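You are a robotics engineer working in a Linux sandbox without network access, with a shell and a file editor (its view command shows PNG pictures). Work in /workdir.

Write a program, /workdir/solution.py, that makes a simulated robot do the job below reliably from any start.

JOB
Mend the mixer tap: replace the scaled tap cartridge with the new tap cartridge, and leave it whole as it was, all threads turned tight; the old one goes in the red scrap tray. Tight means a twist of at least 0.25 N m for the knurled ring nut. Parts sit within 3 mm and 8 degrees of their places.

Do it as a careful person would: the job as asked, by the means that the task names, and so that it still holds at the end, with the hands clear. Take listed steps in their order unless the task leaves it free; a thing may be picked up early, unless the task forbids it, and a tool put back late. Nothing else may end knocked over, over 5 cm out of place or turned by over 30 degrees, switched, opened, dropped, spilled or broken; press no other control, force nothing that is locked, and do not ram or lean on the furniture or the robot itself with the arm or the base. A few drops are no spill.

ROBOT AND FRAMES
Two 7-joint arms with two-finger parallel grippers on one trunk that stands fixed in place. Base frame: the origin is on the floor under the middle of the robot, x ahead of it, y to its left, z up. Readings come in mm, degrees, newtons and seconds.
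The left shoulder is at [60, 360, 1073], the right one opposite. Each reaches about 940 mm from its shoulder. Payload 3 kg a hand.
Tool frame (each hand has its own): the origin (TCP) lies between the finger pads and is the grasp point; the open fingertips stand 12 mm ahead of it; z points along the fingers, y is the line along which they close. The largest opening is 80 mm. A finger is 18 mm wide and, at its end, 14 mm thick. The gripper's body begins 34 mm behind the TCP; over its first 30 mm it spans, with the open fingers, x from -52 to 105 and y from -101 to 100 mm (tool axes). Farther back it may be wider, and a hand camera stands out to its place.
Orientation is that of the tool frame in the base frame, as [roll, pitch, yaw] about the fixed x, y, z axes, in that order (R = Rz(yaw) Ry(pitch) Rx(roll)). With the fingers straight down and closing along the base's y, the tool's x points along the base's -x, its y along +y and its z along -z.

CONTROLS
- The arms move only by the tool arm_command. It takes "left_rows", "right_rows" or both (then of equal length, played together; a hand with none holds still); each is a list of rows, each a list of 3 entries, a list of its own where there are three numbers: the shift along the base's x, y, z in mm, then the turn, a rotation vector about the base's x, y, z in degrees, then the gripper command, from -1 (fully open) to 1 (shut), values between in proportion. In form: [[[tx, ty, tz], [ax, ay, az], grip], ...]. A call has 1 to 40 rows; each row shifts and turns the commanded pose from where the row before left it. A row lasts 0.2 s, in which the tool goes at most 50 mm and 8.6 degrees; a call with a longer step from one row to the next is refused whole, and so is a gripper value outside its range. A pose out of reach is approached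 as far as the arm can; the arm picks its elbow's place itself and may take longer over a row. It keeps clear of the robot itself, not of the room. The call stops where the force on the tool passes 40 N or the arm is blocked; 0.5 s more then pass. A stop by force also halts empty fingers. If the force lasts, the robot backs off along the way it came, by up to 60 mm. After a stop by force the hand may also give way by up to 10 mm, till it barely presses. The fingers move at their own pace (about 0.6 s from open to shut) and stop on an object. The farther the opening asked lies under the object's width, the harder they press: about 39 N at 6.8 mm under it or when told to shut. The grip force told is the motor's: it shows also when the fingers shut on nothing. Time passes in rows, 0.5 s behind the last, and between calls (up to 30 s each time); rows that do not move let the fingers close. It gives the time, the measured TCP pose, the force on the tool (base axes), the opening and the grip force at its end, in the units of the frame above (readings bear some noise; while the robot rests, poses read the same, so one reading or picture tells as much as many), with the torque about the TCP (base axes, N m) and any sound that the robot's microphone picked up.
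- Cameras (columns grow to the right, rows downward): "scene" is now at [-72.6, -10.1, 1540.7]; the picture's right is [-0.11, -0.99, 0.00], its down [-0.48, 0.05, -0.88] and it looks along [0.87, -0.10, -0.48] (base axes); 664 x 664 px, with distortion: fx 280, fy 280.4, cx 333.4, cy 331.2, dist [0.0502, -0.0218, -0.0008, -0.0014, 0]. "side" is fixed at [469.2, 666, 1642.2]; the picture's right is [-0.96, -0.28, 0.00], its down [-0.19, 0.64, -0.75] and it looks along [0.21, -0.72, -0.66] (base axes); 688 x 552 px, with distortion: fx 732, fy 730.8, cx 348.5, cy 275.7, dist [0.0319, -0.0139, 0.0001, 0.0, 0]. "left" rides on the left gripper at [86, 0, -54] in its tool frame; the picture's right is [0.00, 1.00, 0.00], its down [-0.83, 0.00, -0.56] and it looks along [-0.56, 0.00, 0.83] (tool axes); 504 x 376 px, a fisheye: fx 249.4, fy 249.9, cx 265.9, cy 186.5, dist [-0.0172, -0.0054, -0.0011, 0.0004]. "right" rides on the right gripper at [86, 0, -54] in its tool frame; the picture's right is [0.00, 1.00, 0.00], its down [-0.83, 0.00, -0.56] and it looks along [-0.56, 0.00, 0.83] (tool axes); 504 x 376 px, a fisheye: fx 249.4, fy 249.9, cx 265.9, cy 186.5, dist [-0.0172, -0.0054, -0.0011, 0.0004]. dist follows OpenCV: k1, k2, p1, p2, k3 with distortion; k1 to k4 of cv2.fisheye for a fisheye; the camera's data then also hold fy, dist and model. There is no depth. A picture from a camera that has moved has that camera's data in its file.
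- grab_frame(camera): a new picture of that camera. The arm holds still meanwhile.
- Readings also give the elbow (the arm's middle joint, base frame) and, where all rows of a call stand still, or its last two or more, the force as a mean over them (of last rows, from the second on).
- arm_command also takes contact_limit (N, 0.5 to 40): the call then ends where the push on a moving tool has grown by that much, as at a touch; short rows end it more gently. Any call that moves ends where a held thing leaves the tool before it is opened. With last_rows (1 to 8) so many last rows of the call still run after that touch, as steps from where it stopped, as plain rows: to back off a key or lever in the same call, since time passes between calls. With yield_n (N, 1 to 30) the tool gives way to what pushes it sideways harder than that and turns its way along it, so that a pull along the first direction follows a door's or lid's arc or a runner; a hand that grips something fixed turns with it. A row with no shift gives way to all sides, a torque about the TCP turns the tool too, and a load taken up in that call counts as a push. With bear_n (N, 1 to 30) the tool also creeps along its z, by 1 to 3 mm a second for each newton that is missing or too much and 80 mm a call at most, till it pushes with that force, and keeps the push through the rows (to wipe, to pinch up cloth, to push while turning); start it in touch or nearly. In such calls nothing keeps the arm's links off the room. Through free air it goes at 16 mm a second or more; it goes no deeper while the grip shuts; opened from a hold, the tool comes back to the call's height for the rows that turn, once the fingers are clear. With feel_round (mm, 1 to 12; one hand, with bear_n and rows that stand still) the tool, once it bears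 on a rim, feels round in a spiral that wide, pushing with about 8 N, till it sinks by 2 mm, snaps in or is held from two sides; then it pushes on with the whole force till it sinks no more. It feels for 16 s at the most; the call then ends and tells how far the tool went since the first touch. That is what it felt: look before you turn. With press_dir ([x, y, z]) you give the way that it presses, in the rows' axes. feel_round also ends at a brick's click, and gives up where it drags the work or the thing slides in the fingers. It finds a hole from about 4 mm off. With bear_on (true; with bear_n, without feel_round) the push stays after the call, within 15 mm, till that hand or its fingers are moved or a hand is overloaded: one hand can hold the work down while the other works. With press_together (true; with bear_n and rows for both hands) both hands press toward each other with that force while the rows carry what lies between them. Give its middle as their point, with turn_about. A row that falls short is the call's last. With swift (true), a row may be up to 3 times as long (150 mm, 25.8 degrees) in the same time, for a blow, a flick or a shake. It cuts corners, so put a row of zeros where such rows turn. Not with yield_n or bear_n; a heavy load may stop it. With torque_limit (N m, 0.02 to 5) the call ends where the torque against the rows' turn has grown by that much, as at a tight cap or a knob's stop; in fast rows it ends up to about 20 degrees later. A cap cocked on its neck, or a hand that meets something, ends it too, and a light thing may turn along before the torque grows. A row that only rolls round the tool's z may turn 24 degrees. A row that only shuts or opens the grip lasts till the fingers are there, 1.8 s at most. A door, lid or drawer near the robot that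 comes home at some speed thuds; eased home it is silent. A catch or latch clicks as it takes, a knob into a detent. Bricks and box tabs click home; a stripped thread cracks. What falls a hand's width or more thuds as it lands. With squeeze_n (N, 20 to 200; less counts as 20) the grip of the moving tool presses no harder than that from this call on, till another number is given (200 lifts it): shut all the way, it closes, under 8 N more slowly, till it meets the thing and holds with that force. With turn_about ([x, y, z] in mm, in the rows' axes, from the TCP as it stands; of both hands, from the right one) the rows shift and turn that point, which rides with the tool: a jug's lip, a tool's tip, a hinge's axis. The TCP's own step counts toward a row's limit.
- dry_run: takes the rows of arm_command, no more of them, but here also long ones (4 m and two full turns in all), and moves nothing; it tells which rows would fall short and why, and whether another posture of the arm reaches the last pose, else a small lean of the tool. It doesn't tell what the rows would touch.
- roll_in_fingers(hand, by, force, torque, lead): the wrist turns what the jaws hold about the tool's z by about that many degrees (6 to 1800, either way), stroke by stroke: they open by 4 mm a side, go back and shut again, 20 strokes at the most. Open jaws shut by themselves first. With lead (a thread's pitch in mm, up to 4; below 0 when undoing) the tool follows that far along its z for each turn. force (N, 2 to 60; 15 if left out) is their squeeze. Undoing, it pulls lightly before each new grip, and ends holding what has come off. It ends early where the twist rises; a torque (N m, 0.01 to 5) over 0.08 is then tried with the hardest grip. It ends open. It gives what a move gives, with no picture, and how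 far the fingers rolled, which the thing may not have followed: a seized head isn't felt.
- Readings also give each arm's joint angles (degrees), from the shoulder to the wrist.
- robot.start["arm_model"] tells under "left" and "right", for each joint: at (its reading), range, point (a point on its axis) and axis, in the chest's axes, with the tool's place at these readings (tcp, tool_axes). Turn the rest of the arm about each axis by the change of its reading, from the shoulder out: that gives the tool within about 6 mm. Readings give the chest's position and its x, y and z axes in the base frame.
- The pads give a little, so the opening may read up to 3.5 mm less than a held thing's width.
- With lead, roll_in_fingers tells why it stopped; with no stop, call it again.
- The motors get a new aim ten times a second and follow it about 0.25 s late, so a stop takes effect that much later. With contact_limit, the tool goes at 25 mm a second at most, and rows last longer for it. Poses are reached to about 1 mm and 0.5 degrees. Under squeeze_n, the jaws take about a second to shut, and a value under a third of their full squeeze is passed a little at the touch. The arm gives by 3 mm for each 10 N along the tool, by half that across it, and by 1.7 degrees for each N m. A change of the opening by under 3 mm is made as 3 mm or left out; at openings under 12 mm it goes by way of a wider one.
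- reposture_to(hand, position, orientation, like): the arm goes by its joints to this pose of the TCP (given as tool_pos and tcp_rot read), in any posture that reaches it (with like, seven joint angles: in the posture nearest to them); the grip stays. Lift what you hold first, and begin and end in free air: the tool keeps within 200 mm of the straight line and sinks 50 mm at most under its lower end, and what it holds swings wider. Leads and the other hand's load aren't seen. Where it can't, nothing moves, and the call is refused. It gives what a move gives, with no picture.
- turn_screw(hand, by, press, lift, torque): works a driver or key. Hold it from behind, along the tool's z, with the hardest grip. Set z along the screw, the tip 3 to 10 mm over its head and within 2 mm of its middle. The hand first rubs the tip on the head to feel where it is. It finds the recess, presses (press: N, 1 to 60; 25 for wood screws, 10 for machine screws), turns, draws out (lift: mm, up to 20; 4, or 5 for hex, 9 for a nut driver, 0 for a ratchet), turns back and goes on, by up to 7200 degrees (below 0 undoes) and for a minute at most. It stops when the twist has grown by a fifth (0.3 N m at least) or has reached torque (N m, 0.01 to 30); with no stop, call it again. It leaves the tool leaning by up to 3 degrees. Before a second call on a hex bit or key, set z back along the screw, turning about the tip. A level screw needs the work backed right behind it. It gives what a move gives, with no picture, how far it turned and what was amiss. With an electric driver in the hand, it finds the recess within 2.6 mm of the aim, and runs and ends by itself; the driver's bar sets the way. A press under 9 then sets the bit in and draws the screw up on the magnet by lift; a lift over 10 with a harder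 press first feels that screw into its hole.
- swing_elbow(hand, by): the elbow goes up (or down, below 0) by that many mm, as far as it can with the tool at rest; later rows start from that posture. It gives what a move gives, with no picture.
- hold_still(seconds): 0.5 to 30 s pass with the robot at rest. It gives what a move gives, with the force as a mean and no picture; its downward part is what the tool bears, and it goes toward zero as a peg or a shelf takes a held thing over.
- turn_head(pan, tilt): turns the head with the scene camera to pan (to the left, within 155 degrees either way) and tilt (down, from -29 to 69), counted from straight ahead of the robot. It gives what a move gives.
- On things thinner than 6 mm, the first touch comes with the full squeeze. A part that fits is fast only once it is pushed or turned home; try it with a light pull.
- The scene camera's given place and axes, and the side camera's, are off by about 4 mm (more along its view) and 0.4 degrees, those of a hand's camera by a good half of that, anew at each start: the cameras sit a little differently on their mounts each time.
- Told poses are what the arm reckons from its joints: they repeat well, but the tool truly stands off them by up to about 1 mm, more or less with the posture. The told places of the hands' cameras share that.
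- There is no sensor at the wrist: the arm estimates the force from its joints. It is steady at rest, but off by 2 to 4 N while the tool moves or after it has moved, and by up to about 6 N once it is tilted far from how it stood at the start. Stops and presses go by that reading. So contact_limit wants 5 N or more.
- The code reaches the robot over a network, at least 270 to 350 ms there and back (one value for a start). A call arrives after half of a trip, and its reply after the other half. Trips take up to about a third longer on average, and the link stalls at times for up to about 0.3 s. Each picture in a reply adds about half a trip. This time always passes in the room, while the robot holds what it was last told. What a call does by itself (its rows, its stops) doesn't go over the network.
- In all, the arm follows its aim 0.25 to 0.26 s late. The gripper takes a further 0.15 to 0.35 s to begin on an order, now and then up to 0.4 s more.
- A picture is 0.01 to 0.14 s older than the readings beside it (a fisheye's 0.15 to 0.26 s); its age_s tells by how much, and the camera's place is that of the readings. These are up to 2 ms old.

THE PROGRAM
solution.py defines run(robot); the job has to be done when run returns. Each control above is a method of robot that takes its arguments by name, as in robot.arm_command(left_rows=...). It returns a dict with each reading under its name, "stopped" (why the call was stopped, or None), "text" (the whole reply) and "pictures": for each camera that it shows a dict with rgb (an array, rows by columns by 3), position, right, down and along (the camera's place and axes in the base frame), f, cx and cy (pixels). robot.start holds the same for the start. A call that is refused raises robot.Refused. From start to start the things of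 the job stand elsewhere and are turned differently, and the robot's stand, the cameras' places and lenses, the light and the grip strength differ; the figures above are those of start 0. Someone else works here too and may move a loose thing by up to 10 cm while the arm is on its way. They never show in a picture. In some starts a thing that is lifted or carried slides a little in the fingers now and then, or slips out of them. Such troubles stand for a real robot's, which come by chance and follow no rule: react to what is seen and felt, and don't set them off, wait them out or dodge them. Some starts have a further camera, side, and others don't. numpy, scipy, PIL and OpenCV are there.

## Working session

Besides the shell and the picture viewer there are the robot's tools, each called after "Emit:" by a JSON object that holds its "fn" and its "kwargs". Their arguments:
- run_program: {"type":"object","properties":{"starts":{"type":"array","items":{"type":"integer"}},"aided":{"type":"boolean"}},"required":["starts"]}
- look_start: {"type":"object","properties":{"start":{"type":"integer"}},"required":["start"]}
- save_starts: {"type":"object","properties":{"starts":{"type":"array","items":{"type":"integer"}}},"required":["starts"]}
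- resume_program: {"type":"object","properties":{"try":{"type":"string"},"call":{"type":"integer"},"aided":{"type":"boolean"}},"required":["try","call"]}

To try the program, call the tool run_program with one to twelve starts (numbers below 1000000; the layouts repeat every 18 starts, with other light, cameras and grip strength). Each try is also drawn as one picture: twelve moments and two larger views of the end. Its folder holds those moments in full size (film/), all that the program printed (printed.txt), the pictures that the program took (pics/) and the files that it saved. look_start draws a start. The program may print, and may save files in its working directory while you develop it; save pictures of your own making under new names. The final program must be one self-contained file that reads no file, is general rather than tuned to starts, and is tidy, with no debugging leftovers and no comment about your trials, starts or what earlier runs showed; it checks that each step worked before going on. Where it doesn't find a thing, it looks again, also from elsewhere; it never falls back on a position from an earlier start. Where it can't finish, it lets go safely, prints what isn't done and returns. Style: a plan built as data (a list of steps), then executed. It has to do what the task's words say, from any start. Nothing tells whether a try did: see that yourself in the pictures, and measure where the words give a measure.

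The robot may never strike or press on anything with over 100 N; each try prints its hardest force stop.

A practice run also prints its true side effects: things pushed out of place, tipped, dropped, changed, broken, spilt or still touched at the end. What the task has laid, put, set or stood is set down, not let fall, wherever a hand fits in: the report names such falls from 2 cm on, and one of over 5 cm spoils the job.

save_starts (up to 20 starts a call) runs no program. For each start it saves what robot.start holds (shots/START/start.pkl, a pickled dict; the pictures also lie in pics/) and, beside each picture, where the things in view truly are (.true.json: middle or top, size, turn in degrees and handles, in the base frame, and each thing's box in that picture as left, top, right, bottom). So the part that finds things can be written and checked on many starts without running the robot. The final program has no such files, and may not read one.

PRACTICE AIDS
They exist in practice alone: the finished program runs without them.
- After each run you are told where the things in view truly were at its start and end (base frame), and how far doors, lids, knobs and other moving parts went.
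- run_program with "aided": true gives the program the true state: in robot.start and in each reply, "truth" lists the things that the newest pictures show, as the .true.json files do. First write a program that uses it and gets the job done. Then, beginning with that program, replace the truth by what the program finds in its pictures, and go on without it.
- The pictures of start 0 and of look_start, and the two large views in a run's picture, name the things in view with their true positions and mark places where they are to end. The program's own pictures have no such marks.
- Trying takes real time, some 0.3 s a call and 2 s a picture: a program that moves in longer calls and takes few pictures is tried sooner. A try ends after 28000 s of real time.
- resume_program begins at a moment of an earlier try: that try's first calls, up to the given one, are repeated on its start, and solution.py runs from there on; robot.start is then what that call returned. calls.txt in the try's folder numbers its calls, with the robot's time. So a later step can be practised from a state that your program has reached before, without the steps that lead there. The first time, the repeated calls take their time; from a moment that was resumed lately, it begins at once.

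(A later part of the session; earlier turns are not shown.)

```bash
cd /workdir/dev; cat src/20_vision.py src/25_things.py
```

```text
# ---------------------------------------------------------------------------------------------
# Pictures, and fitting shapes to them
# ---------------------------------------------------------------------------------------------

# Colours as blobs (log red/green, log blue/green, spread), counted from the worktop's wood.
GREY = (-0.17, 0.24)
COLOURS = {
    "wood": [(0.0, 0.0, 0.04), (-0.035, 0.06, 0.028)],
    "grey": [(*GREY, 0.05), (-0.12, 0.17, 0.035), (-0.30, 0.27, 0.07), (-0.38, 0.29, 0.04)],
    "red": [(0.9, 0.17, 0.17), (0.55, 0.15, 0.12), (1.2, 0.17, 0.17)],
    "blue": [(-0.55, 0.77, 0.16), (-0.33, 0.56, 0.09), (-0.82, 0.87, 0.16)],
    "brass": [(0.0, -0.48, 0.13), (-0.03, -0.25, 0.06), (0.15, -0.75, 0.16)],
    "beige": [(-0.115, 0.03, 0.035), (-0.14, 0.12, 0.03)],
}
# "sky" is chrome that mirrors what is above it; "chrome" may mirror the worktop as well.
MATERIALS = ["sky", "chrome", "granite", "paper", "white", "red", "blue", "brass", "beige"]
EDGE_LAYER = len(MATERIALS)
DOUBT = 0.05


def blur(image, sigma):
    return cv2.GaussianBlur(image, (0, 0), sigma)


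def ramp(values, low, high):
    return np.clip((values - low) / (high - low), 0, 1)


def sample(image, columns, rows):
    """The image's values at places between its pixels; zero outside it."""
    flat = [np.asarray(axis, np.float32).reshape(-1, axis.shape[-1]) for axis in (columns, rows)]
    return cv2.remap(image, *flat, cv2.INTER_LINEAR).reshape(columns.shape + image.shape[2:])


def whiten(image, sigma):
    """The image's detail at one scale, with even contrast."""
    detail = blur(image, sigma) - blur(image, 3 * sigma)
    return detail / np.sqrt(blur(detail ** 2, 5 * sigma) + 0.03 ** 2)


class View:
    """A hand camera's picture, with the camera's pose and the hand that shows in it."""

    def __init__(self, picture, hand, correction=EYE):
        self.rgb = np.asarray(picture["rgb"], np.float32)
        self.lens = picture["f"], picture["fy"], picture["cx"], picture["cy"]
        self.distortion = picture["dist"]
        self.told = pose_from(picture["position"], [picture[axis] for axis in ("right", "down", "along")])
        self.pose = self.told @ correction
        self.hand = hand
        self.lit = cv2.erode(np.uint8(blur(self.rgb.max(-1), 1.5) > 9), np.ones((5, 5), np.uint8)) > 0
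        self.light = np.log(self.rgb.mean(-1) + 8)

    @property
    def eye(self):
        return origin(self.pose)

    def bend(self, angle):
        """How far from the middle of the picture the fisheye puts a ray."""
        k1, k2, k3, k4 = self.distortion
        square = angle * angle
        return angle * (1 + square * (k1 + square * (k2 + square * (k3 + square * k4))))

    def pixels(self, points):
        """Columns and rows of points given in the camera's frame."""
        x, y, z = (points[..., axis].astype(np.float32) for axis in range(3))
        off_axis = np.sqrt(x * x + y * y) + 1e-6
        scale = self.bend(np.minimum(np.arctan2(off_axis, z), 1.6)) / off_axis
        fx, fy, cx, cy = self.lens
        return fx * scale * x + cx, fy * scale * y + cy

    def project(self, points):
        into = invert(self.pose)
        return self.pixels(rotate(into, points) + origin(into))

    def ground(self, height):
        """Where each pixel's ray meets a level plane."""
        fx, fy, cx, cy = self.lens
        rows, columns = np.indices(self.light.shape)
        x, y = (columns - cx) / fx, (rows - cy) / fy
        radius = np.hypot(x, y) + 1e-9
        angles = np.linspace(0, 1.6, 200)
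        angle = np.interp(radius, self.bend(angles), angles)
        scale = np.sin(angle) / radius
        rays = rotate(self.pose, np.stack([x * scale, y * scale, np.cos(angle)], -1))
        return self.eye + rays * ((height - self.eye[2]) / np.minimum(rays[..., 2:], -1e-3))

    def like(self):
        """How much each pixel looks like each material, from 0 to 1."""
        logs = np.log(blur(self.rgb, 0.8) + 8)
        chroma = logs[..., [0, 2]] - logs[..., [1]]
        counts = np.histogram2d(*chroma[self.lit].T, 200, [(-1, 1)] * 2)[0]
        counts = blur(counts, 2)
        both = counts * np.roll(counts, np.round(np.multiply(GREY, -100)).astype(int), (0, 1)) ** 0.5
        wood = (np.array(np.unravel_index(both.argmax(), both.shape)) + 0.5) / 100 - 1
        is_wood = self.lit & (norm(chroma - wood) < 0.06)
        chroma -= np.median(chroma[is_wood], axis=0)
        brightness = logs[..., 1] - np.median(logs[..., 1][is_wood])
        noise = (1.2 * np.exp(-logs[..., 1])) ** 2
        like = {name: np.max([np.exp(-((chroma[..., 0] - red) ** 2 + (chroma[..., 1] - blue) ** 2)
                                     / (2 * (spread ** 2 + noise))) for red, blue, spread in blobs], 0)
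                for name, blobs in COLOURS.items()}
        clipped, glare = ramp(self.rgb[..., 0], 244, 253), ramp(self.rgb.min(-1), 215, 235)
        wood, grey = np.maximum(like["wood"], clipped - glare), np.maximum(like["grey"], glare)
        speckle = blur(np.minimum(np.abs(self.light - blur(self.light, 2.5)), 0.15), 3.0)
        like.update(
            wood=wood, grey=grey, sky=np.maximum(grey, 0.1), chrome=np.maximum(grey, wood),
            granite=grey * ramp(speckle, 0.035, 0.07) * ramp(blur(brightness, 4), 0.2, -0.1),
            paper=grey * ramp(blur(brightness, 2), -0.7, -0.1),
            white=grey * ramp(brightness, -1.2, -0.5), beige=np.maximum(like["beige"], 0.3 * grey + 0.2 * wood))
        return like

    def edge_layers(self):
        """The strength of edges, times the cosine and the sine of twice their normal's angle."""
        logs = np.log(blur(self.rgb, 0.7) + 12)
        mean = logs.mean(-1, keepdims=True)
        channels = np.dstack([mean, 2 * (logs - mean)])
        gx, gy = (cv2.Sobel(channels, cv2.CV_32F, dx, 1 - dx, scale=1 / 8) for dx in (1, 0))
        xx, yy, xy = (gx * gx).sum(-1), (gy * gy).sum(-1), (gx * gy).sum(-1)
        scale = self.lit / np.sqrt((xx + yy + 1e-9) * (blur(xx + yy, 3.5) + 0.035 ** 2))
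        return [(xx - yy) * scale, 2 * xy * scale]

    def footprints(self, body):
        """Yields each material of a body with the pixels that it may cover."""
        points = place(body.pose, body.shape.points)
        sizes = self.lens[0] * (0.72 * body.shape.step + 1.5) / norm(points - self.eye) + 1
        discs = np.stack([*self.project(points), sizes], -1).round().astype(int)
        for material in set(body.shape.materials):
            mask = np.zeros(self.light.shape, np.uint8)
            for column, row, size in discs[body.shape.materials == material].tolist():
                cv2.circle(mask, (column, row), size, 1, -1)
            yield material, mask


class Evidence:
    """For each pixel of a view, how much better each material explains it than what is known."""

    def __init__(self, view, known=(), beyond=0.0, granite=1.0, paper=1.0):
        self.view, self.occluders = view, [view.hand, *known]
        like = view.like
        usual = dict(like, granite=like["grey"] * granite, paper=paper, hand=1)
        masks = [footprint for body in self.occluders for footprint in view.footprints(body)]
        explained = np.maximum(like["wood"], beyond)
        for material, mask in masks:
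            if material == "red":
                explained *= 1 - cv2.erode(mask, np.ones((25, 25), np.uint8))
        for material, mask in masks:
            explained = np.maximum(explained, mask * usual[material])
        layers = [np.log((like[name] + DOUBT) / (explained + DOUBT)) * view.lit for name in MATERIALS]
        self.layers = np.float32(layers + view.edge_layers())
        self.blurred = {}

    def lookup(self, layer, columns, rows, sigma):
        """The values of the layers, blurred by sigma pixels."""
        sigma = round(2 ** (round(2 * np.log2(max(sigma, 0.4))) / 2), 2)
        if sigma not in self.blurred:
            layers = np.stack([blur(image, sigma) for image in self.layers])
            layers[EDGE_LAYER:] *= np.hypot(1, sigma / 1.5) ** 0.7
            layers[:, [0, -1]] = 0
            self.blurred[sigma] = layers.reshape(-1, layers.shape[-1])
        height = self.layers.shape[1]
        return sample(self.blurred[sigma], columns, np.clip(rows, 0, height - 1) + height * layer)


class Template:
    """The patches and edges of a body that a view should show, to score poses close to the body's."""

    def __init__(self, body, evidence, thinning=1, occluders=None):
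        self.evidence, view, shape = evidence, evidence.view, body.shape
        eye = place(invert(body.pose), view.eye)[0]
        facing = (shape.areas * unit(eye - shape.points)).sum(-1)
        patches = np.flatnonzero(facing > 0)[::thinning]
        points, pieces = (column[::thinning] for column in shape.edges(eye))
        world = place(body.pose, np.concatenate([shape.points[patches], points]))
        seen = np.ones(len(world), bool)
        for other in [body, *(evidence.occluders if occluders is None else occluders)]:
            seen[seen] = ~other.hides(world[seen], view.eye)
        patches, in_sight = patches[seen[:len(patches)]], seen[len(patches):]
        points, pieces = points[in_sight], pieces[in_sight]

        normals, rays = unit(shape.areas[patches]), unit(eye - shape.points[patches])
        mirrored = rotate(body.pose, 2 * (normals * rays).sum(-1, keepdims=True) * normals - rays)
        materials = shape.materials[patches]
        materials = np.where((materials == "chrome") & (mirrored[:, 2] > 0.1), "sky", materials)
        areas = (facing * shape.rarity)[patches] * thinning / 100

        ends = [np.array(view.project(place(body.pose, points + side * pieces))) for side in (-0.5, 0.5)]
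        twice = 2 * np.arctan2(*(ends[1] - ends[0])[::-1])
        lengths = norm(np.cross(pieces, unit(eye - points))) * thinning / 10

        self.points = np.concatenate([shape.points[patches], points, points])
        self.layer = np.float32([MATERIALS.index(name) for name in materials]
                                + [EDGE_LAYER] * len(points) + [EDGE_LAYER + 1] * len(points))
        self.weights = np.concatenate([areas, -lengths * np.cos(twice), -lengths * np.sin(twice)])
        self.outline = lengths.sum()
        self.ideal = 2 * areas[materials != "chrome"].sum() + 0.8 * self.outline
        self.middle, self.range = shape.middle, norm(eye - shape.middle)
        self.pixels_per_mm = view.lens[0] / self.range

    def score(self, poses, sigma, camera=None, first_layer=0):
        """How well each pose matches, with the picture blurred by sigma mm."""
        if not len(self.points):
            return np.zeros(len(poses))
        view = self.evidence.view
        poses = invert(view.pose if camera is None else camera) @ poses
        columns, rows = view.pixels(place(poses, self.points))
        values = self.evidence.lookup(self.layer, columns, rows, sigma * self.pixels_per_mm)
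        nearness = self.range / norm(place(poses, self.middle)[:, 0])
        return (values @ (self.weights * (self.layer >= first_layer)) - 0.2 * self.outline) * nearness ** 2


def maximise(score, spread, rounds=10, count=120):
    """The parameters near zero that score best, by sampling with a shrinking spread."""
    random = np.random.default_rng(0)
    spread = np.asarray(spread, float)
    free = spread > 0
    mean, covariance = np.zeros(free.sum()), np.diag(spread[free] ** 2)
    weights = np.log(count // 6 + 1) - np.log(np.arange(1, count // 6 + 1))
    weights /= weights.sum()
    trials = np.zeros((count, len(spread)))
    for _ in range(rounds):
        steps = random.standard_normal((count, len(mean))) @ np.linalg.cholesky(covariance).T
        steps[0] = 0
        trials[:, free] = mean + steps
        best = steps[np.argsort(-score(trials))[:len(weights)]]
        mean = mean + weights @ best
        covariance = 0.3 * covariance + 0.7 * (best.T * weights) @ best
    trials[0, free] = mean
    return trials[0]


@dataclass
class Fit:
    """A body as found in pictures; the quality is its score as a share of a clear sighting's."""
    body: Body
    score: float
    quality: float


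def rate(body, evidences, sigma=0.6):
    templates = [Template(body, evidence) for evidence in evidences]
    score, edges, ideal, outline = np.sum(
        [(template.score(body.pose[None], sigma)[0], template.score(body.pose[None], sigma, None, EDGE_LAYER)[0],
          template.ideal, template.outline) for template in templates], axis=0)
    return Fit(body, score, min(score / (ideal + 5), edges / (0.55 * outline + 1)))


def refine(body, evidences, spread, sigmas=(1.5, 0.6), axes=EYE, stiffness=0.0):
    """Fits a body's pose.

    The spread tells how far it may be off: three shifts and three turns along the axes, and its
    spin about its own axis. The stiffness is the price of using all of that.
    """
    spread = np.asarray(spread, float)
    pivot = moved_to(axes, body.middle)

    def poses(steps):
        change = pivot @ shift(*steps.T[:3]) @ turn(*steps.T[3:6]) @ invert(pivot)
        return change @ body.pose @ turn(z=steps.T[6])

    def score(trials):
        steps = found + trials
        price = stiffness * ((steps / (spread + 1e-9)) ** 2).sum(-1)
        return sum(template.score(poses(steps), sigma) for template in templates) - price

    found = np.zeros(7)
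    for stage, sigma in enumerate(sigmas):
        thinning = 1 if sigma < 0.4 * body.shape.step else 3
        templates = [Template(Body(body.shape, poses(found)), evidence, thinning) for evidence in evidences]
        found = found + maximise(score, spread * 0.4 ** stage, rounds=4 + np.count_nonzero(spread))
    return rate(Body(body.shape, poses(found)), evidences, sigmas[-1])


def calibrate(evidences, bodies):
    """Fits the camera's mounting error and the tap's pose to several views of the tap.

    Outlines pin the tap down, and the slab's speckle has to lie alike in all the views.
    Returns the camera's correction and the tap's pose.
    """
    spread = np.array([2.5, 2.5, 2.5, 0.25, 0.25, 0.25, 5, 5, 1.5])
    views, tap = [evidence.view for evidence in evidences], bodies[0].pose
    mounts = [invert(tap) @ body.pose for body in bodies]
    x, y = grid(np.arange(-80, 165, 3.5), np.arange(-68, 70, 3.5))
    specks = np.stack([x, y, 0 * x + SLAB_TOP], -1)

    def unpack(steps):
        return shift(*steps.T[:3]) @ turn(*steps.T[3:6]), tap @ shift(*steps.T[6:8]) @ turn(z=steps.T[8])

    def score(trials):
        steps = found + trials
        corrections, taps = unpack(steps)
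        cameras = [view.told @ corrections for view in views]
        outlines = sum(template.score(taps @ mount, sigma, camera)
                       for camera, row in zip(cameras, templates) for template, mount in zip(row, mounts))
        looks = [sample(speckle, *view.pixels(place(invert(camera) @ taps, specks))) * seen
                 for view, camera, speckle, seen in zip(views, cameras, speckles, in_sight)]
        agreement = sum((one * other).sum(-1) for one, other in itertools.combinations(looks, 2))
        return outlines + agreement / 12 - 3 * ((steps / spread) ** 2).sum(-1)

    found = np.zeros(len(spread))
    for stage, sigma in enumerate((3.0, 1.5, 0.7)):
        correction, pose = unpack(found)
        placed = [Body(body.shape, pose @ mount) for body, mount in zip(bodies, mounts)]
        for view in views:
            view.pose = view.told @ correction
        templates = [[Template(body, evidence, 2, [evidence.view.hand, *placed]) for body in placed]
                     for evidence in evidences]
        speckles = [whiten(view.light, sigma * row[0].pixels_per_mm) for view, row in zip(views, templates)]
        in_sight = [~np.any([body.hides(place(pose, specks), view.eye) for body in [view.hand, *placed]], 0)
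                    for view in views]
        found = found + maximise(score, spread * 0.6 * 0.4 ** stage, rounds=16, count=100)
    correction, pose = unpack(found)
    for view in views:
        view.pose = view.told @ correction
    return correction, pose



# ---------------------------------------------------------------------------------------------
# The things of the job
# ---------------------------------------------------------------------------------------------

LOST, GLIMPSED, LOOSE, HELD, ON_TAP = "lost", "glimpsed", "loose", "held", "on the tap"
UPRIGHT, LYING, OVERTURNED, UNSTEADY = range(4)


@dataclass(eq=False)
class Thing(Body):
    """Something on the worktop, and what is known of its whereabouts."""
    name: str
    colour: str                         # the material that gives it away in a picture
    rests: tuple = ((0, 0, 1),)         # which of its own directions may point up when it lies still
    keyed: bool = True                  # whether its spin about its own axis shows
    state: str = LOST

    def orientations(self):
        """The ways in which it may lie on a level surface."""
        for up in self.rests:
            for yaw in range(0, 360, 20) if self.keyed or abs(up[2]) < 0.9 else [0]:
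                yield turn(z=yaw) @ turn(*swing(np.array(up), UP))


@dataclass(eq=False)
class Part(Thing):
    """A part of the tap. Heights count from its underside."""
    seat: float = 0.0                   # height of its underside on the tap
    mouth: float = 0.0                  # how far above its seat it first meets the tap
    holds: tuple = ()                   # (height, width) of grips across it, the usual one first
    spin: float = -90.0                 # the hand's yaw in the usual grip
    leeway: float = 180.0               # how far from that the yaw may be
    crown: tuple = ()                   # (height, opening) at which fingertips press on its top
    length: float = 0.0                 # width of a grip along its axis
    wall: float = 0.0                   # how far off the axis such a grip lies
    rolls: bool = True                  # whether it lies alike on all of its sides
    settles: float = 30.0               # the tilt from which it still falls back upright

    def usual_grasp(self, offset=0.0):
        """The hand's pose in the part's frame, from straight above."""
        return shift(z=self.holds[0][0]) @ turn(z=self.spin + offset) @ DOWN

    def stance(self, poses):
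        """How it would come to rest if let go at these poses."""
        up = poses[..., 2, :3]
        if self.rolls:
            up = np.stack([norm(up[..., :2]), 0 * up[..., 0], up[..., 2]], -1)
        stances = np.where(angle_between(up, UP) <= self.settles, UPRIGHT, UNSTEADY)
        for rest in self.rests[1:]:
            stances[angle_between(up, np.array(rest)) <= 11] = (LYING, UPRIGHT, OVERTURNED)[round(rest[2])]
        return stances


def things_of_the_job():
    ring = dict(rests=((0, 0, 1), (1, 0, 0), (0, 0, -1)), keyed=False, wall=15)
    plug = dict(rests=((0, 0, 1), (1, 0, 0)), seat=96, mouth=29, holds=((50.5, 23.8), (20, 35)),
                crown=(70, 0), length=70, settles=10)
    things = [
        Thing(LEAFLET, EYE, "leaflet", "paper"),
        Thing(TRAY, EYE, "tray", "red"),
        Part(NEW_CARTRIDGE, EYE, "new cartridge", "blue", **plug),
        Part(OLD_CARTRIDGE, EYE, "scaled cartridge", "beige", **plug, keyed=False),
        Part(NUT, EYE, "ring nut", "brass", **ring, seat=113.5, mouth=15, crown=(21, 29), length=21,
             holds=((16.5, 47), (10, 47), (3, 47))),
        Part(DOME, EYE, "dome", "sky", **ring, seat=109, mouth=26, crown=(33.8, 30), length=34,
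             holds=((25, 51.5), (16, 51.5), (8, 51.5))),
        Part(LEVER, EYE, "lever", "sky", seat=147, mouth=19, crown=(27, 0), length=27, wall=8,
             holds=((19, 43), (7, 43)), spin=180, leeway=0, rolls=False, settles=38,
             rests=((0, 0, 1), (-0.41, 0, 0.91), (-0.13, 1, 0), (-0.13, -1, 0), (0.11, 0, -1))),
    ]
    return {thing.name: thing for thing in things}
```

```bash
cd /workdir/dev; cat src/30_arm.py src/40_scene.py
```

```text
# ---------------------------------------------------------------------------------------------
# The arms
# ---------------------------------------------------------------------------------------------

class Chain:
    """An arm's kinematics, from the model that the robot tells."""
    LEVERAGE = 200.0        # mm of error that count as much as a radian
    STRETCHED = 27.0        # the elbow's angle at full reach

    def __init__(self, start, side):
        model = start["arm_model"][side]
        chest = pose_from(start["chest position"], start["chest axes"])
        self.home = np.array(model["at"])
        self.low, self.high = np.transpose(model["range"])
        self.low[3] = self.STRETCHED
        self.points = place(chest, np.array(model["point"]))
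        self.axes = unit(rotate(chest, np.array(model["axis"])))
        self.tool = chest @ pose_from(model["tcp"], model["tool_axes"])
        self.shoulder = self.points[0]
        self.roll_sign = np.sign(self.axes[6] @ self.tool[:3, 2])

    def forward(self, joints):
        """The tool's poses, and a point and the direction of each joint's axis."""
        frames, points, axes = np.tile(EYE, (len(joints), 1, 1)), [], []
        for point, axis, angles in zip(self.points, self.axes, (joints - self.home).T):
            points.append(rotate(frames, point) + origin(frames))
            axes.append(rotate(frames, axis))
            frames = frames @ shift(*point) @ turn(*np.outer(axis, angles)) @ shift(*-point)
        return frames @ self.tool, np.stack(points, 1), np.stack(axes, 1)

    def solve(self, poses):
        """Easy joint angles for each pose, whether they reach it, and the points of the joints."""
        joints = np.tile(self.home, (len(poses), 1))
        bearings = heading(origin(poses) - self.shoulder) - heading(origin(self.tool) - self.shoulder)
        joints[:, 0] += self.axes[0, 2] * wrap(bearings)
        for left in range(18, 0, -1):
            tools, points, axes = self.forward(joints)
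            errors = np.hstack([origin(poses) - origin(tools),
                                self.LEVERAGE * np.radians(turn_between(tools, poses))])
            columns = np.dstack([np.cross(axes, origin(tools)[:, None] - points), self.LEVERAGE * axes])
            rows = np.swapaxes(columns, 1, 2)
            ease = np.radians(joints * [-0.2, 0, -0.3, 0, -0.1, 0, 0])[..., None] * (left > 4)
            steps = ease + columns @ np.linalg.solve(rows @ columns + 150 * np.eye(6),
                                                     errors[..., None] - rows @ ease)
            joints += np.clip(np.degrees(steps[..., 0]), -30, 30)
            joints[:, :6] = np.clip(joints[:, :6], self.low[:6], self.high[:6])
        joints[:, 6] = self.low[6] + (joints[:, 6] - self.low[6]) % 360
        return joints, norm(errors) < 3, points

    def strain(self, joints):
        """A cost that grows toward the ends of the joints' ranges."""
        room = np.minimum(joints - self.low, self.high - joints) * [1, 1, 1, 1, 0.7, 1, 0.6]
        return np.where(room.min(-1) < 10, np.inf, 15 * (ramp(room, 40, 10) ** 2).sum(-1))


class Arm:
    """One arm: its latest readings, its moves, its camera and what it holds."""

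    def __init__(self, robot, side, readings):
        self.robot, self.side, self.readings = robot, side, readings
        self.chain = Chain(robot.start, side)
        self.grip = -1.0
        self.correction = EYE
        self.load, self.grasp, self.width = None, EYE, 0.0
        self.first_view = self.view(robot.start)
        self.camera = origin(invert(self.pose) @ self.first_view.told)
        self.rest = moved_to(self.pose, self.chain.shoulder * [1, 1, 0] + [330, 0, self.pose[2, 3]])

    @property
    def pose(self):
        pose = shift(*self.readings[self.side + "_tool_pos"])
        pose[:3, :3] = Rotation.from_euler("xyz", self.readings[self.side + "_tcp_rot"], True).as_matrix()
        return pose

    @property
    def retired(self):
        return bool(norm(origin(self.pose - self.rest)) < 10)

    @property
    def opening(self):
        return self.readings[self.side + "_opening"]

    @property
    def joints(self):
        return np.array(self.readings[self.side + "_joint angles"])

    @property
    def twist(self):
        """The torque on the tool about the vertical."""
        return self.readings[self.side + "_ft_torque"][2]

    def view(self, reply=None):
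        reply = reply or self.robot.grab_frame(camera=self.side)
        hand = Body(hand_shape(round(self.opening)), self.pose)
        return View(reply["pictures"][self.side], hand, self.correction)

    @property
    def skin(self):
        """Points on the hand and its load, in the tool frame."""
        if not self.load:
            return hand_points(80)
        return np.concatenate([hand_points(self.opening), place(invert(self.grasp), self.load.shape.skin)])

    def play(self, steps, **options):
        """Plays rows of (shift, turn); returns whether a limit among the options ended them."""
        rows = [[step[:3], step[3:], float(self.grip)] for step in np.array(steps, float).tolist()]
        for first in range(0, len(rows), 40):
            reply = self.robot.arm_command(**{self.side + "_rows": rows[first:first + 40]}, **options)
            self.readings.update(reply)
            stopped = reply["stopped"] or ""
            if self.load:
                self.mind_load("left the tool" in stopped)
            if stopped and not options:
                raise Setback(f"the {self.side} arm was {stopped}")
            if stopped:
                return True
        return False

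    def mind_load(self, left_the_tool):
        part = self.load
        part.pose = self.pose @ invert(self.grasp)
        if left_the_tool or abs(self.opening - self.width) > 4:
            self.readings.update(self.robot.hold_still(seconds=1.0))
            self.width = self.opening
            if self.opening < 4:
                self.load, part.state = None, LOST
            raise Setback(f"the {part.name} slipped")

    def follow(self, poses, pace, **options):
        """Goes straight from pose to pose, by so many mm a row."""
        steps = []
        for start, goal in itertools.pairwise([self.pose, *poses]):
            step = np.concatenate([origin(goal) - origin(start), turn_between(start, goal)])
            count = max(1, int(np.ceil(max(norm(step[:3]) / pace, norm(step[3:]) / 8.3))))
            steps += [step / count] * count
        return self.play(steps, **options)

    def misses(self, goal):
        """By how many mm or degrees the tool is off a pose."""
        return max(norm(origin(goal - self.pose)), norm(turn_between(self.pose, goal)))

    def settle(self, goal, tolerance=0.9):
        """Closes the last gap to a pose; it aims a little short, as the arm overshoots."""
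        for _ in range(3):
            if self.misses(goal) < tolerance:
                return
            aim = shift(*0.4 * unit(origin(self.pose - goal))) @ goal
            self.follow([aim, aim], pace=8)
        if self.misses(goal) > tolerance + 2:
            raise Setback(f"the {self.side} arm fell short")

    def raise_elbow(self):
        """Swings the elbow back to the top, from where it wanders off in long moves."""
        joints = np.vstack([self.chain.solve(self.pose[None])[0], self.joints])
        easy, actual = self.chain.forward(joints)[1][:, 3]
        if easy[2] > actual[2] + 8:
            self.readings.update(self.robot.swing_elbow(hand=self.side, by=float(easy[2] - actual[2] + 10)))

    def creep(self, goal, limit=7):
        """Goes slowly; returns whether it met something."""
        return self.follow([goal], pace=4, contact_limit=limit)

    def bear(self, force, yaws=(0,) * 8, **options):
        """Presses along the fingers, while turning by the yaws, one for each row."""
        self.play([[0, 0, 0, 0, 0, yaw] for yaw in yaws], bear_n=force, **options)

    def roll(self, angle, pace=20, rise=0.0, **options):
        """Turns about the tool's own axis; clockwise, as seen from the wrist."""
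        count = int(abs(angle) / pace) + 1
        return self.play([np.array([0, 0, rise, *self.pose[:3, 2] * angle]) / count] * count, **options)

    def room_to_roll(self, way):
        """The angle by which the wrist can easily roll on: clockwise for way 1, back for way -1."""
        end = (self.chain.high[6] - 44) if way * self.chain.roll_sign > 0 else (self.chain.low[6] + 44)
        return (end - self.joints[6]) * self.chain.roll_sign

    def jaws(self, opening, now=True):
        """Sets the opening, now or along with the next move."""
        self.grip = 1 - min(opening, 80) / 40
        if now:
            self.play(np.zeros((1, 6)))

    def hold(self, part, grasp):
        """Takes note that the jaws hold a part; of the planned grasp, only their own line is sure."""
        x, _, z = origin(invert(part.pose @ grasp) @ self.pose)
        self.load, self.width, self.grasp, part.state = part, self.opening, grasp @ shift(x, 0, z), HELD

    def release(self, state, clearance=14):
        part, self.load = self.load, None
        part.state = state
        self.jaws(self.opening + clearance)


# ---------------------------------------------------------------------------------------------
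# What is known of the worktop
# ---------------------------------------------------------------------------------------------

class Chart:
    """Values over the floor plan in front of the robot."""
    CELL, CORNER, SIZE = 2.0, np.array([-100.0, -1100.0]), (700, 1100)

    def __init__(self, values):
        self.values = np.float32(values)

    @classmethod
    def cells(cls, points):
        return tuple(np.clip((points[..., axis] - cls.CORNER[axis]) / cls.CELL + 0.5, 0, size - 1).astype(int)
                     for axis, size in enumerate(cls.SIZE))

    @classmethod
    def places(cls, height, every=1):
        x, y = np.indices(cls.SIZE, np.float32)[:, ::every, ::every] * cls.CELL + cls.CORNER[:, None, None]
        return np.stack([x, y, 0 * x + height], -1)

    @classmethod
    def depth_in(cls, mask):
        """How far inside a region each place lies."""
        return Chart(cls.CELL * cv2.distanceTransform(np.uint8(mask), cv2.DIST_L2, 5))

    def at(self, points):
        return self.values[self.cells(points)]


class Relief(Chart):
    """The height of bodies on the worktop, widened by a margin, and no lower than a floor."""

    def __init__(self, bodies, level, margin=0.0, floor=0.0):
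        self.level = level
        heights = np.full(self.SIZE, level + floor, np.float32)
        for body in bodies:
            points = place(body.pose, body.shape.skin)
            np.maximum.at(heights, self.cells(points), points[:, 2])
        heights = cv2.morphologyEx(heights, cv2.MORPH_CLOSE, np.ones((9, 9), np.uint8))
        width = 2 * round(margin / self.CELL) + 1
        super().__init__(cv2.dilate(heights, cv2.getStructuringElement(cv2.MORPH_ELLIPSE, (width, width))))

    def lack(self, poses, points):
        """How far each pose has to rise for its points to be clear; negative where it may sink."""
        lacks = []
        for batch in np.array_split(np.float32(poses.reshape(-1, 4, 4)), poses.size // 3200 + 1):
            placed = place(batch, np.float32(points))
            lacks.append((self.at(placed) - placed[..., 2]).max(-1))
        return np.concatenate(lacks).reshape(poses.shape[:-2])


def peaks(values, size, count):
    """The indices of the highest local maxima."""
    found = np.argwhere((values == cv2.dilate(values, np.ones((size, size), np.uint8))) & (values > 0.1))
    return [tuple(index) for index in found[np.argsort(-values[tuple(found.T)])[:count]]]


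def find_tap(views):
    """The best fit of the tap on its slab, whose height is not known yet."""
    evidences, guesses = [Evidence(view, beyond=0.3) for view in views], []
    offsets = shift(*grid(*[np.arange(-60, 61, 15)] * 2))
    for evidence in evidences:
        view, granite = evidence.view, evidence.layers[MATERIALS.index("granite")]
        for pixel in peaks(blur(np.maximum(granite, 0), 14), 61, 2):
            ray = view.ground(view.eye[2] - 1)[pixel] - view.eye
            for depth, yaw in itertools.product(np.geomspace(220, 720, 13), range(0, 180, 15)):
                poses = shift(*view.eye + depth * ray) @ offsets @ turn(z=yaw) @ shift(-40, 0, -SLAB_TOP)
                template = Template(Body(SLAB, poses[len(poses) // 2]), evidence, 5, occluders=[])
                scores = template.score(poses, 6) * template.pixels_per_mm ** 2
                guesses.append((scores.max(), poses[scores.argmax()]))
    if not guesses:
        return None
    pose = max(guesses, key=lambda guess: guess[0])[1]
    pose = refine(Body(SLAB, pose), evidences, [15, 15, 25, 0, 0, 8, 0], (8, 3)).body.pose
    fits = [refine(Body(WHOLE_TAP, pose @ either), evidences, [6, 6, 12, 0, 0, 3, 0], (4, 1.5))
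            for either in (EYE, shift(80) @ turn(z=180))]
    return max(fits, key=lambda fit: fit.score)


class Scene:
    """The worktop, the tap on it and the things of the job."""

    def __init__(self):
        self.things = things_of_the_job()
        self.tap = EYE
        self.wood = np.zeros(Chart.SIZE, np.float32)
        self.inland = Chart(self.wood)
        self.speckle = None
        self.setbacks, self.random = 0, np.random.default_rng(0)

    @property
    def level(self):
        return self.tap[2, 3]

    def seat(self, part):
        return self.tap @ shift(z=part.seat)

    def on_axis(self, body, within):
        return norm(body.middle[:2] - origin(self.tap)[:2]) < within + norm(body.shape.middle[:2])

    def move_tap(self, pose):
        self.tap = pose
        for part in self.things.values():
            if part.state == ON_TAP:
                part.pose = self.seat(part)

    def bodies(self, without=None, states=(GLIMPSED, LOOSE, ON_TAP)):
        things = [thing for thing in self.things.values() if thing.state in states and thing is not without]
        return [Body(SLAB, self.tap), Body(TAP, self.tap), *things]

    def relief(self, margin, without=None, floor=0.0):
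        return Relief(self.bodies(without), self.level, margin, floor)

    def whims(self, count):
        """Costs that make for a different choice after a setback."""
        return self.random.uniform(0, 6 * min(self.setbacks, 4), count)

    def supports(self, thing):
        """The relief of what a thing may lie on."""
        tray = self.things["tray"]
        trays = [tray] if tray.state != LOST else []
        return Relief([Body(SLAB, self.tap), *trays] if isinstance(thing, Part) else [], self.level)

    def chart(self, view):
        """Adds the wood that a view shows to the worktop's outline."""
        places = Chart.places(self.level)
        seen = sample(np.float32(view.like["wood"] * view.lit), *view.project(places))
        self.wood = np.maximum(self.wood, seen * (angle_between(view.eye - places, UP) < 66))
        mask = cv2.morphologyEx(np.uint8(blur(self.wood, 2) > 0.4), cv2.MORPH_OPEN, np.ones((11, 11), np.uint8))
        mask[norm(places - origin(self.tap @ shift(40))) < 110] = 1
        labels = cv2.connectedComponents(mask)[1]
        hull = cv2.convexHull(cv2.findNonZero(np.uint8(labels == labels[Chart.cells(origin(self.tap))])))
        self.inland = Chart.depth_in(cv2.fillConvexPoly(np.zeros_like(mask), hull, 1))

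    def learn_speckle(self, views):
        """Remembers the pattern on the slab, so that things lying on it stand out later."""
        rows, columns = np.indices((150, 260))
        points = place(self.tap, np.stack([columns - 90, rows - 75, 0 * rows + SLAB_TOP], -1))
        total, weight = np.zeros((2, *rows.shape), np.float32)
        for view in views:
            seen = sample(np.float32(view.lit), *view.project(points)) > 0.99
            for body in [view.hand, *self.bodies()[1:]]:
                seen[seen] = ~body.hides(points[seen], view.eye)
            seen = cv2.erode(np.uint8(seen), np.ones((5, 5), np.uint8))
            total += seen * whiten(sample(view.light, *view.project(points)), 1.5)
            weight += seen
        self.speckle = np.dstack([total / np.maximum(weight, 1), np.float32(weight > 0)])

    def speckle_match(self, view):
        """For each pixel, how far it looks as the bare slab should; 1 where that is not known."""
        points = place(invert(self.tap), view.ground(self.level + SLAB_TOP))
        expected, known = np.moveaxis(sample(self.speckle, points[..., 0] + 90, points[..., 1] + 75), -1, 0)
        sigma = max(0.8, 1.5 * view.lens[0] / norm(view.eye - origin(self.tap @ shift(40, 0, SLAB_TOP))))
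        expected, seen = whiten(expected, 0.6 * sigma), whiten(view.light, sigma)
        both, first, second = (blur(image, 2.5 * sigma) for image in (expected * seen, expected ** 2, seen ** 2))
        return np.maximum(ramp(both / np.sqrt(first * second + 0.05), 0.2, 0.55), 1 - known)

    def beyond_edge(self, view):
        """The pixels that look past the worktop."""
        inland = self.inland.at(view.ground(self.level))
        strange = np.uint8((view.like["wood"] < 0.3) & (inland < 60))
        labels = cv2.connectedComponents(strange)[1]
        outside = np.isin(labels, labels[(inland < 4) & (strange > 0)]) | (inland < 4)
        return cv2.dilate(np.uint8(outside), np.ones((5, 5), np.uint8))

    def evidence(self, view, thing, wary=False):
        """What a view says about a thing, given all the others.

        A search is wary of colours on the leaflet and beyond the worktop; a closer look is not.
        """
        known = self.bodies(thing, states=(GLIMPSED, LOOSE, ON_TAP, HELD))
        calibrated = self.speckle is not None and not np.allclose(view.pose, view.told)
        granite, clutter = self.speckle_match(view) if calibrated else 1, 1 if wary else view.like["grey"]
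        return Evidence(view, known, clutter * self.beyond_edge(view), granite, clutter)

    def lookouts(self, near):
        """Points to look at in a search: twice the likeliest, then all of the worktop, the nearest first."""
        places = Chart.places(self.level, every=90).reshape(-1, 3)
        places = places[self.inland.at(places) > 10]
        first = np.array([near[0], near[1], self.level])
        return [first, first, *places[np.argsort(norm(places - first))]]

    def hot_spots(self, thing, evidences, count):
        """The places where the views show most of a thing's colour."""
        places = Chart.places(0, every=3)
        places[..., 2] = self.supports(thing).at(places) + min(thing.shape.middle[2], 25)
        layer, heat = MATERIALS.index(thing.colour), 0
        for evidence in evidences:
            steep = ramp(angle_between(evidence.view.eye - places, UP), 62, 48)
            heat += steep * sample(np.maximum(evidence.layers[layer], 0), *evidence.view.project(places))
        heat = blur(np.float32(heat * (self.inland.at(places) > 12)), thing.shape.radius / 18)
        return [places[index] for index in peaks(heat, 13, count)]

    def match(self, thing, point, evidences, leaning=False):
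        """The best fit of a thing that lies near a point: on the level, or else leaning on something."""
        shape, supports = thing.shape, self.supports(thing)
        step = (0.8 * shape.radius + 15) / 6
        offsets = shift(*grid(*[np.arange(-6, 7) * step] * 2)) @ shift(*point)
        orientations = any_orientations(thing) if leaning else thing.orientations()
        batches = (offsets @ orientation @ shift(*-shape.middle) for orientation in orientations)
        batches = (shift(z=supports.lack(poses, shape.skin[::7])) @ poses for poses in batches)
        return best_fit(thing, batches, evidences, step, leaning)

    def match_on_tap(self, part, evidences):
        """The best fit of a part that has come to lie on top of the tap."""
        offsets = shift(*grid([-12, -6, 0, 6, 12], [-12, -6, 0, 6, 12], np.arange(-12, 45, 6))) @ self.seat(part)
        spins = turn(z=np.arange(0, 360, 20) if part.keyed else [0])
        batches = (offsets @ shift(z=part.shape.middle[2]) @ orientation @ shift(z=-part.shape.middle[2])
                   for orientation in [*spins, *any_orientations(part)])
        return best_fit(part, batches, evidences, 6, leaning=True)

    def sightings(self, thing, views, count, also=()):
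        """Fits of a thing at the likeliest places in some views, the best first, and the evidence."""
        evidences = [self.evidence(view, thing, wary=not also) for view in views]
        points = [*also, *(point for point in self.hot_spots(thing, evidences, count)
                           if all(norm((point - other)[:2]) > 15 for other in also))]
        fits = [self.match(thing, point, evidences) for point in points]
        return sorted(fits, key=lambda fit: -fit.score * abs(fit.quality)), evidences


def any_orientations(part):
    return turn(*Rotation.random(90 if part.rolls else 450, 0).as_rotvec(degrees=True).T)


def best_fit(thing, batches, evidences, step, leaning):
    """The best fit of a thing, starting from batches of poses that differ only by their place."""
    guesses = []
    for poses in batches:
        body = Body(thing.shape, poses[len(poses) // 2])
        scores = sum(Template(body, evidence, 5).score(poses, 0.6 * step) for evidence in evidences)
        guesses.append((scores.max(), poses[scores.argmax()]))
    guesses.sort(key=lambda guess: -guess[0])
    fits = []
    for _, pose in guesses[:8]:
        spread = [step, step, step, 18, 18, 18, 0] if leaning else freedom(thing, pose, step, 12)
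        fits.append(refine(Body(thing.shape, pose), evidences, spread, (0.5 * step, 0.2 * step, 0.08 * step)))
    return max(fits, key=lambda fit: fit.score)


def freedom(thing, pose, distance, angle):
    """The spread for refining a thing that stays on the surface that it lies on."""
    axial = abs(pose[2, 2]) > 0.99
    rolling = isinstance(thing, Part) and thing.rolls and thing.keyed and not axial
    return [distance, distance, 0, 0, 0, angle * (thing.keyed or not axial), 90 * rolling]
```

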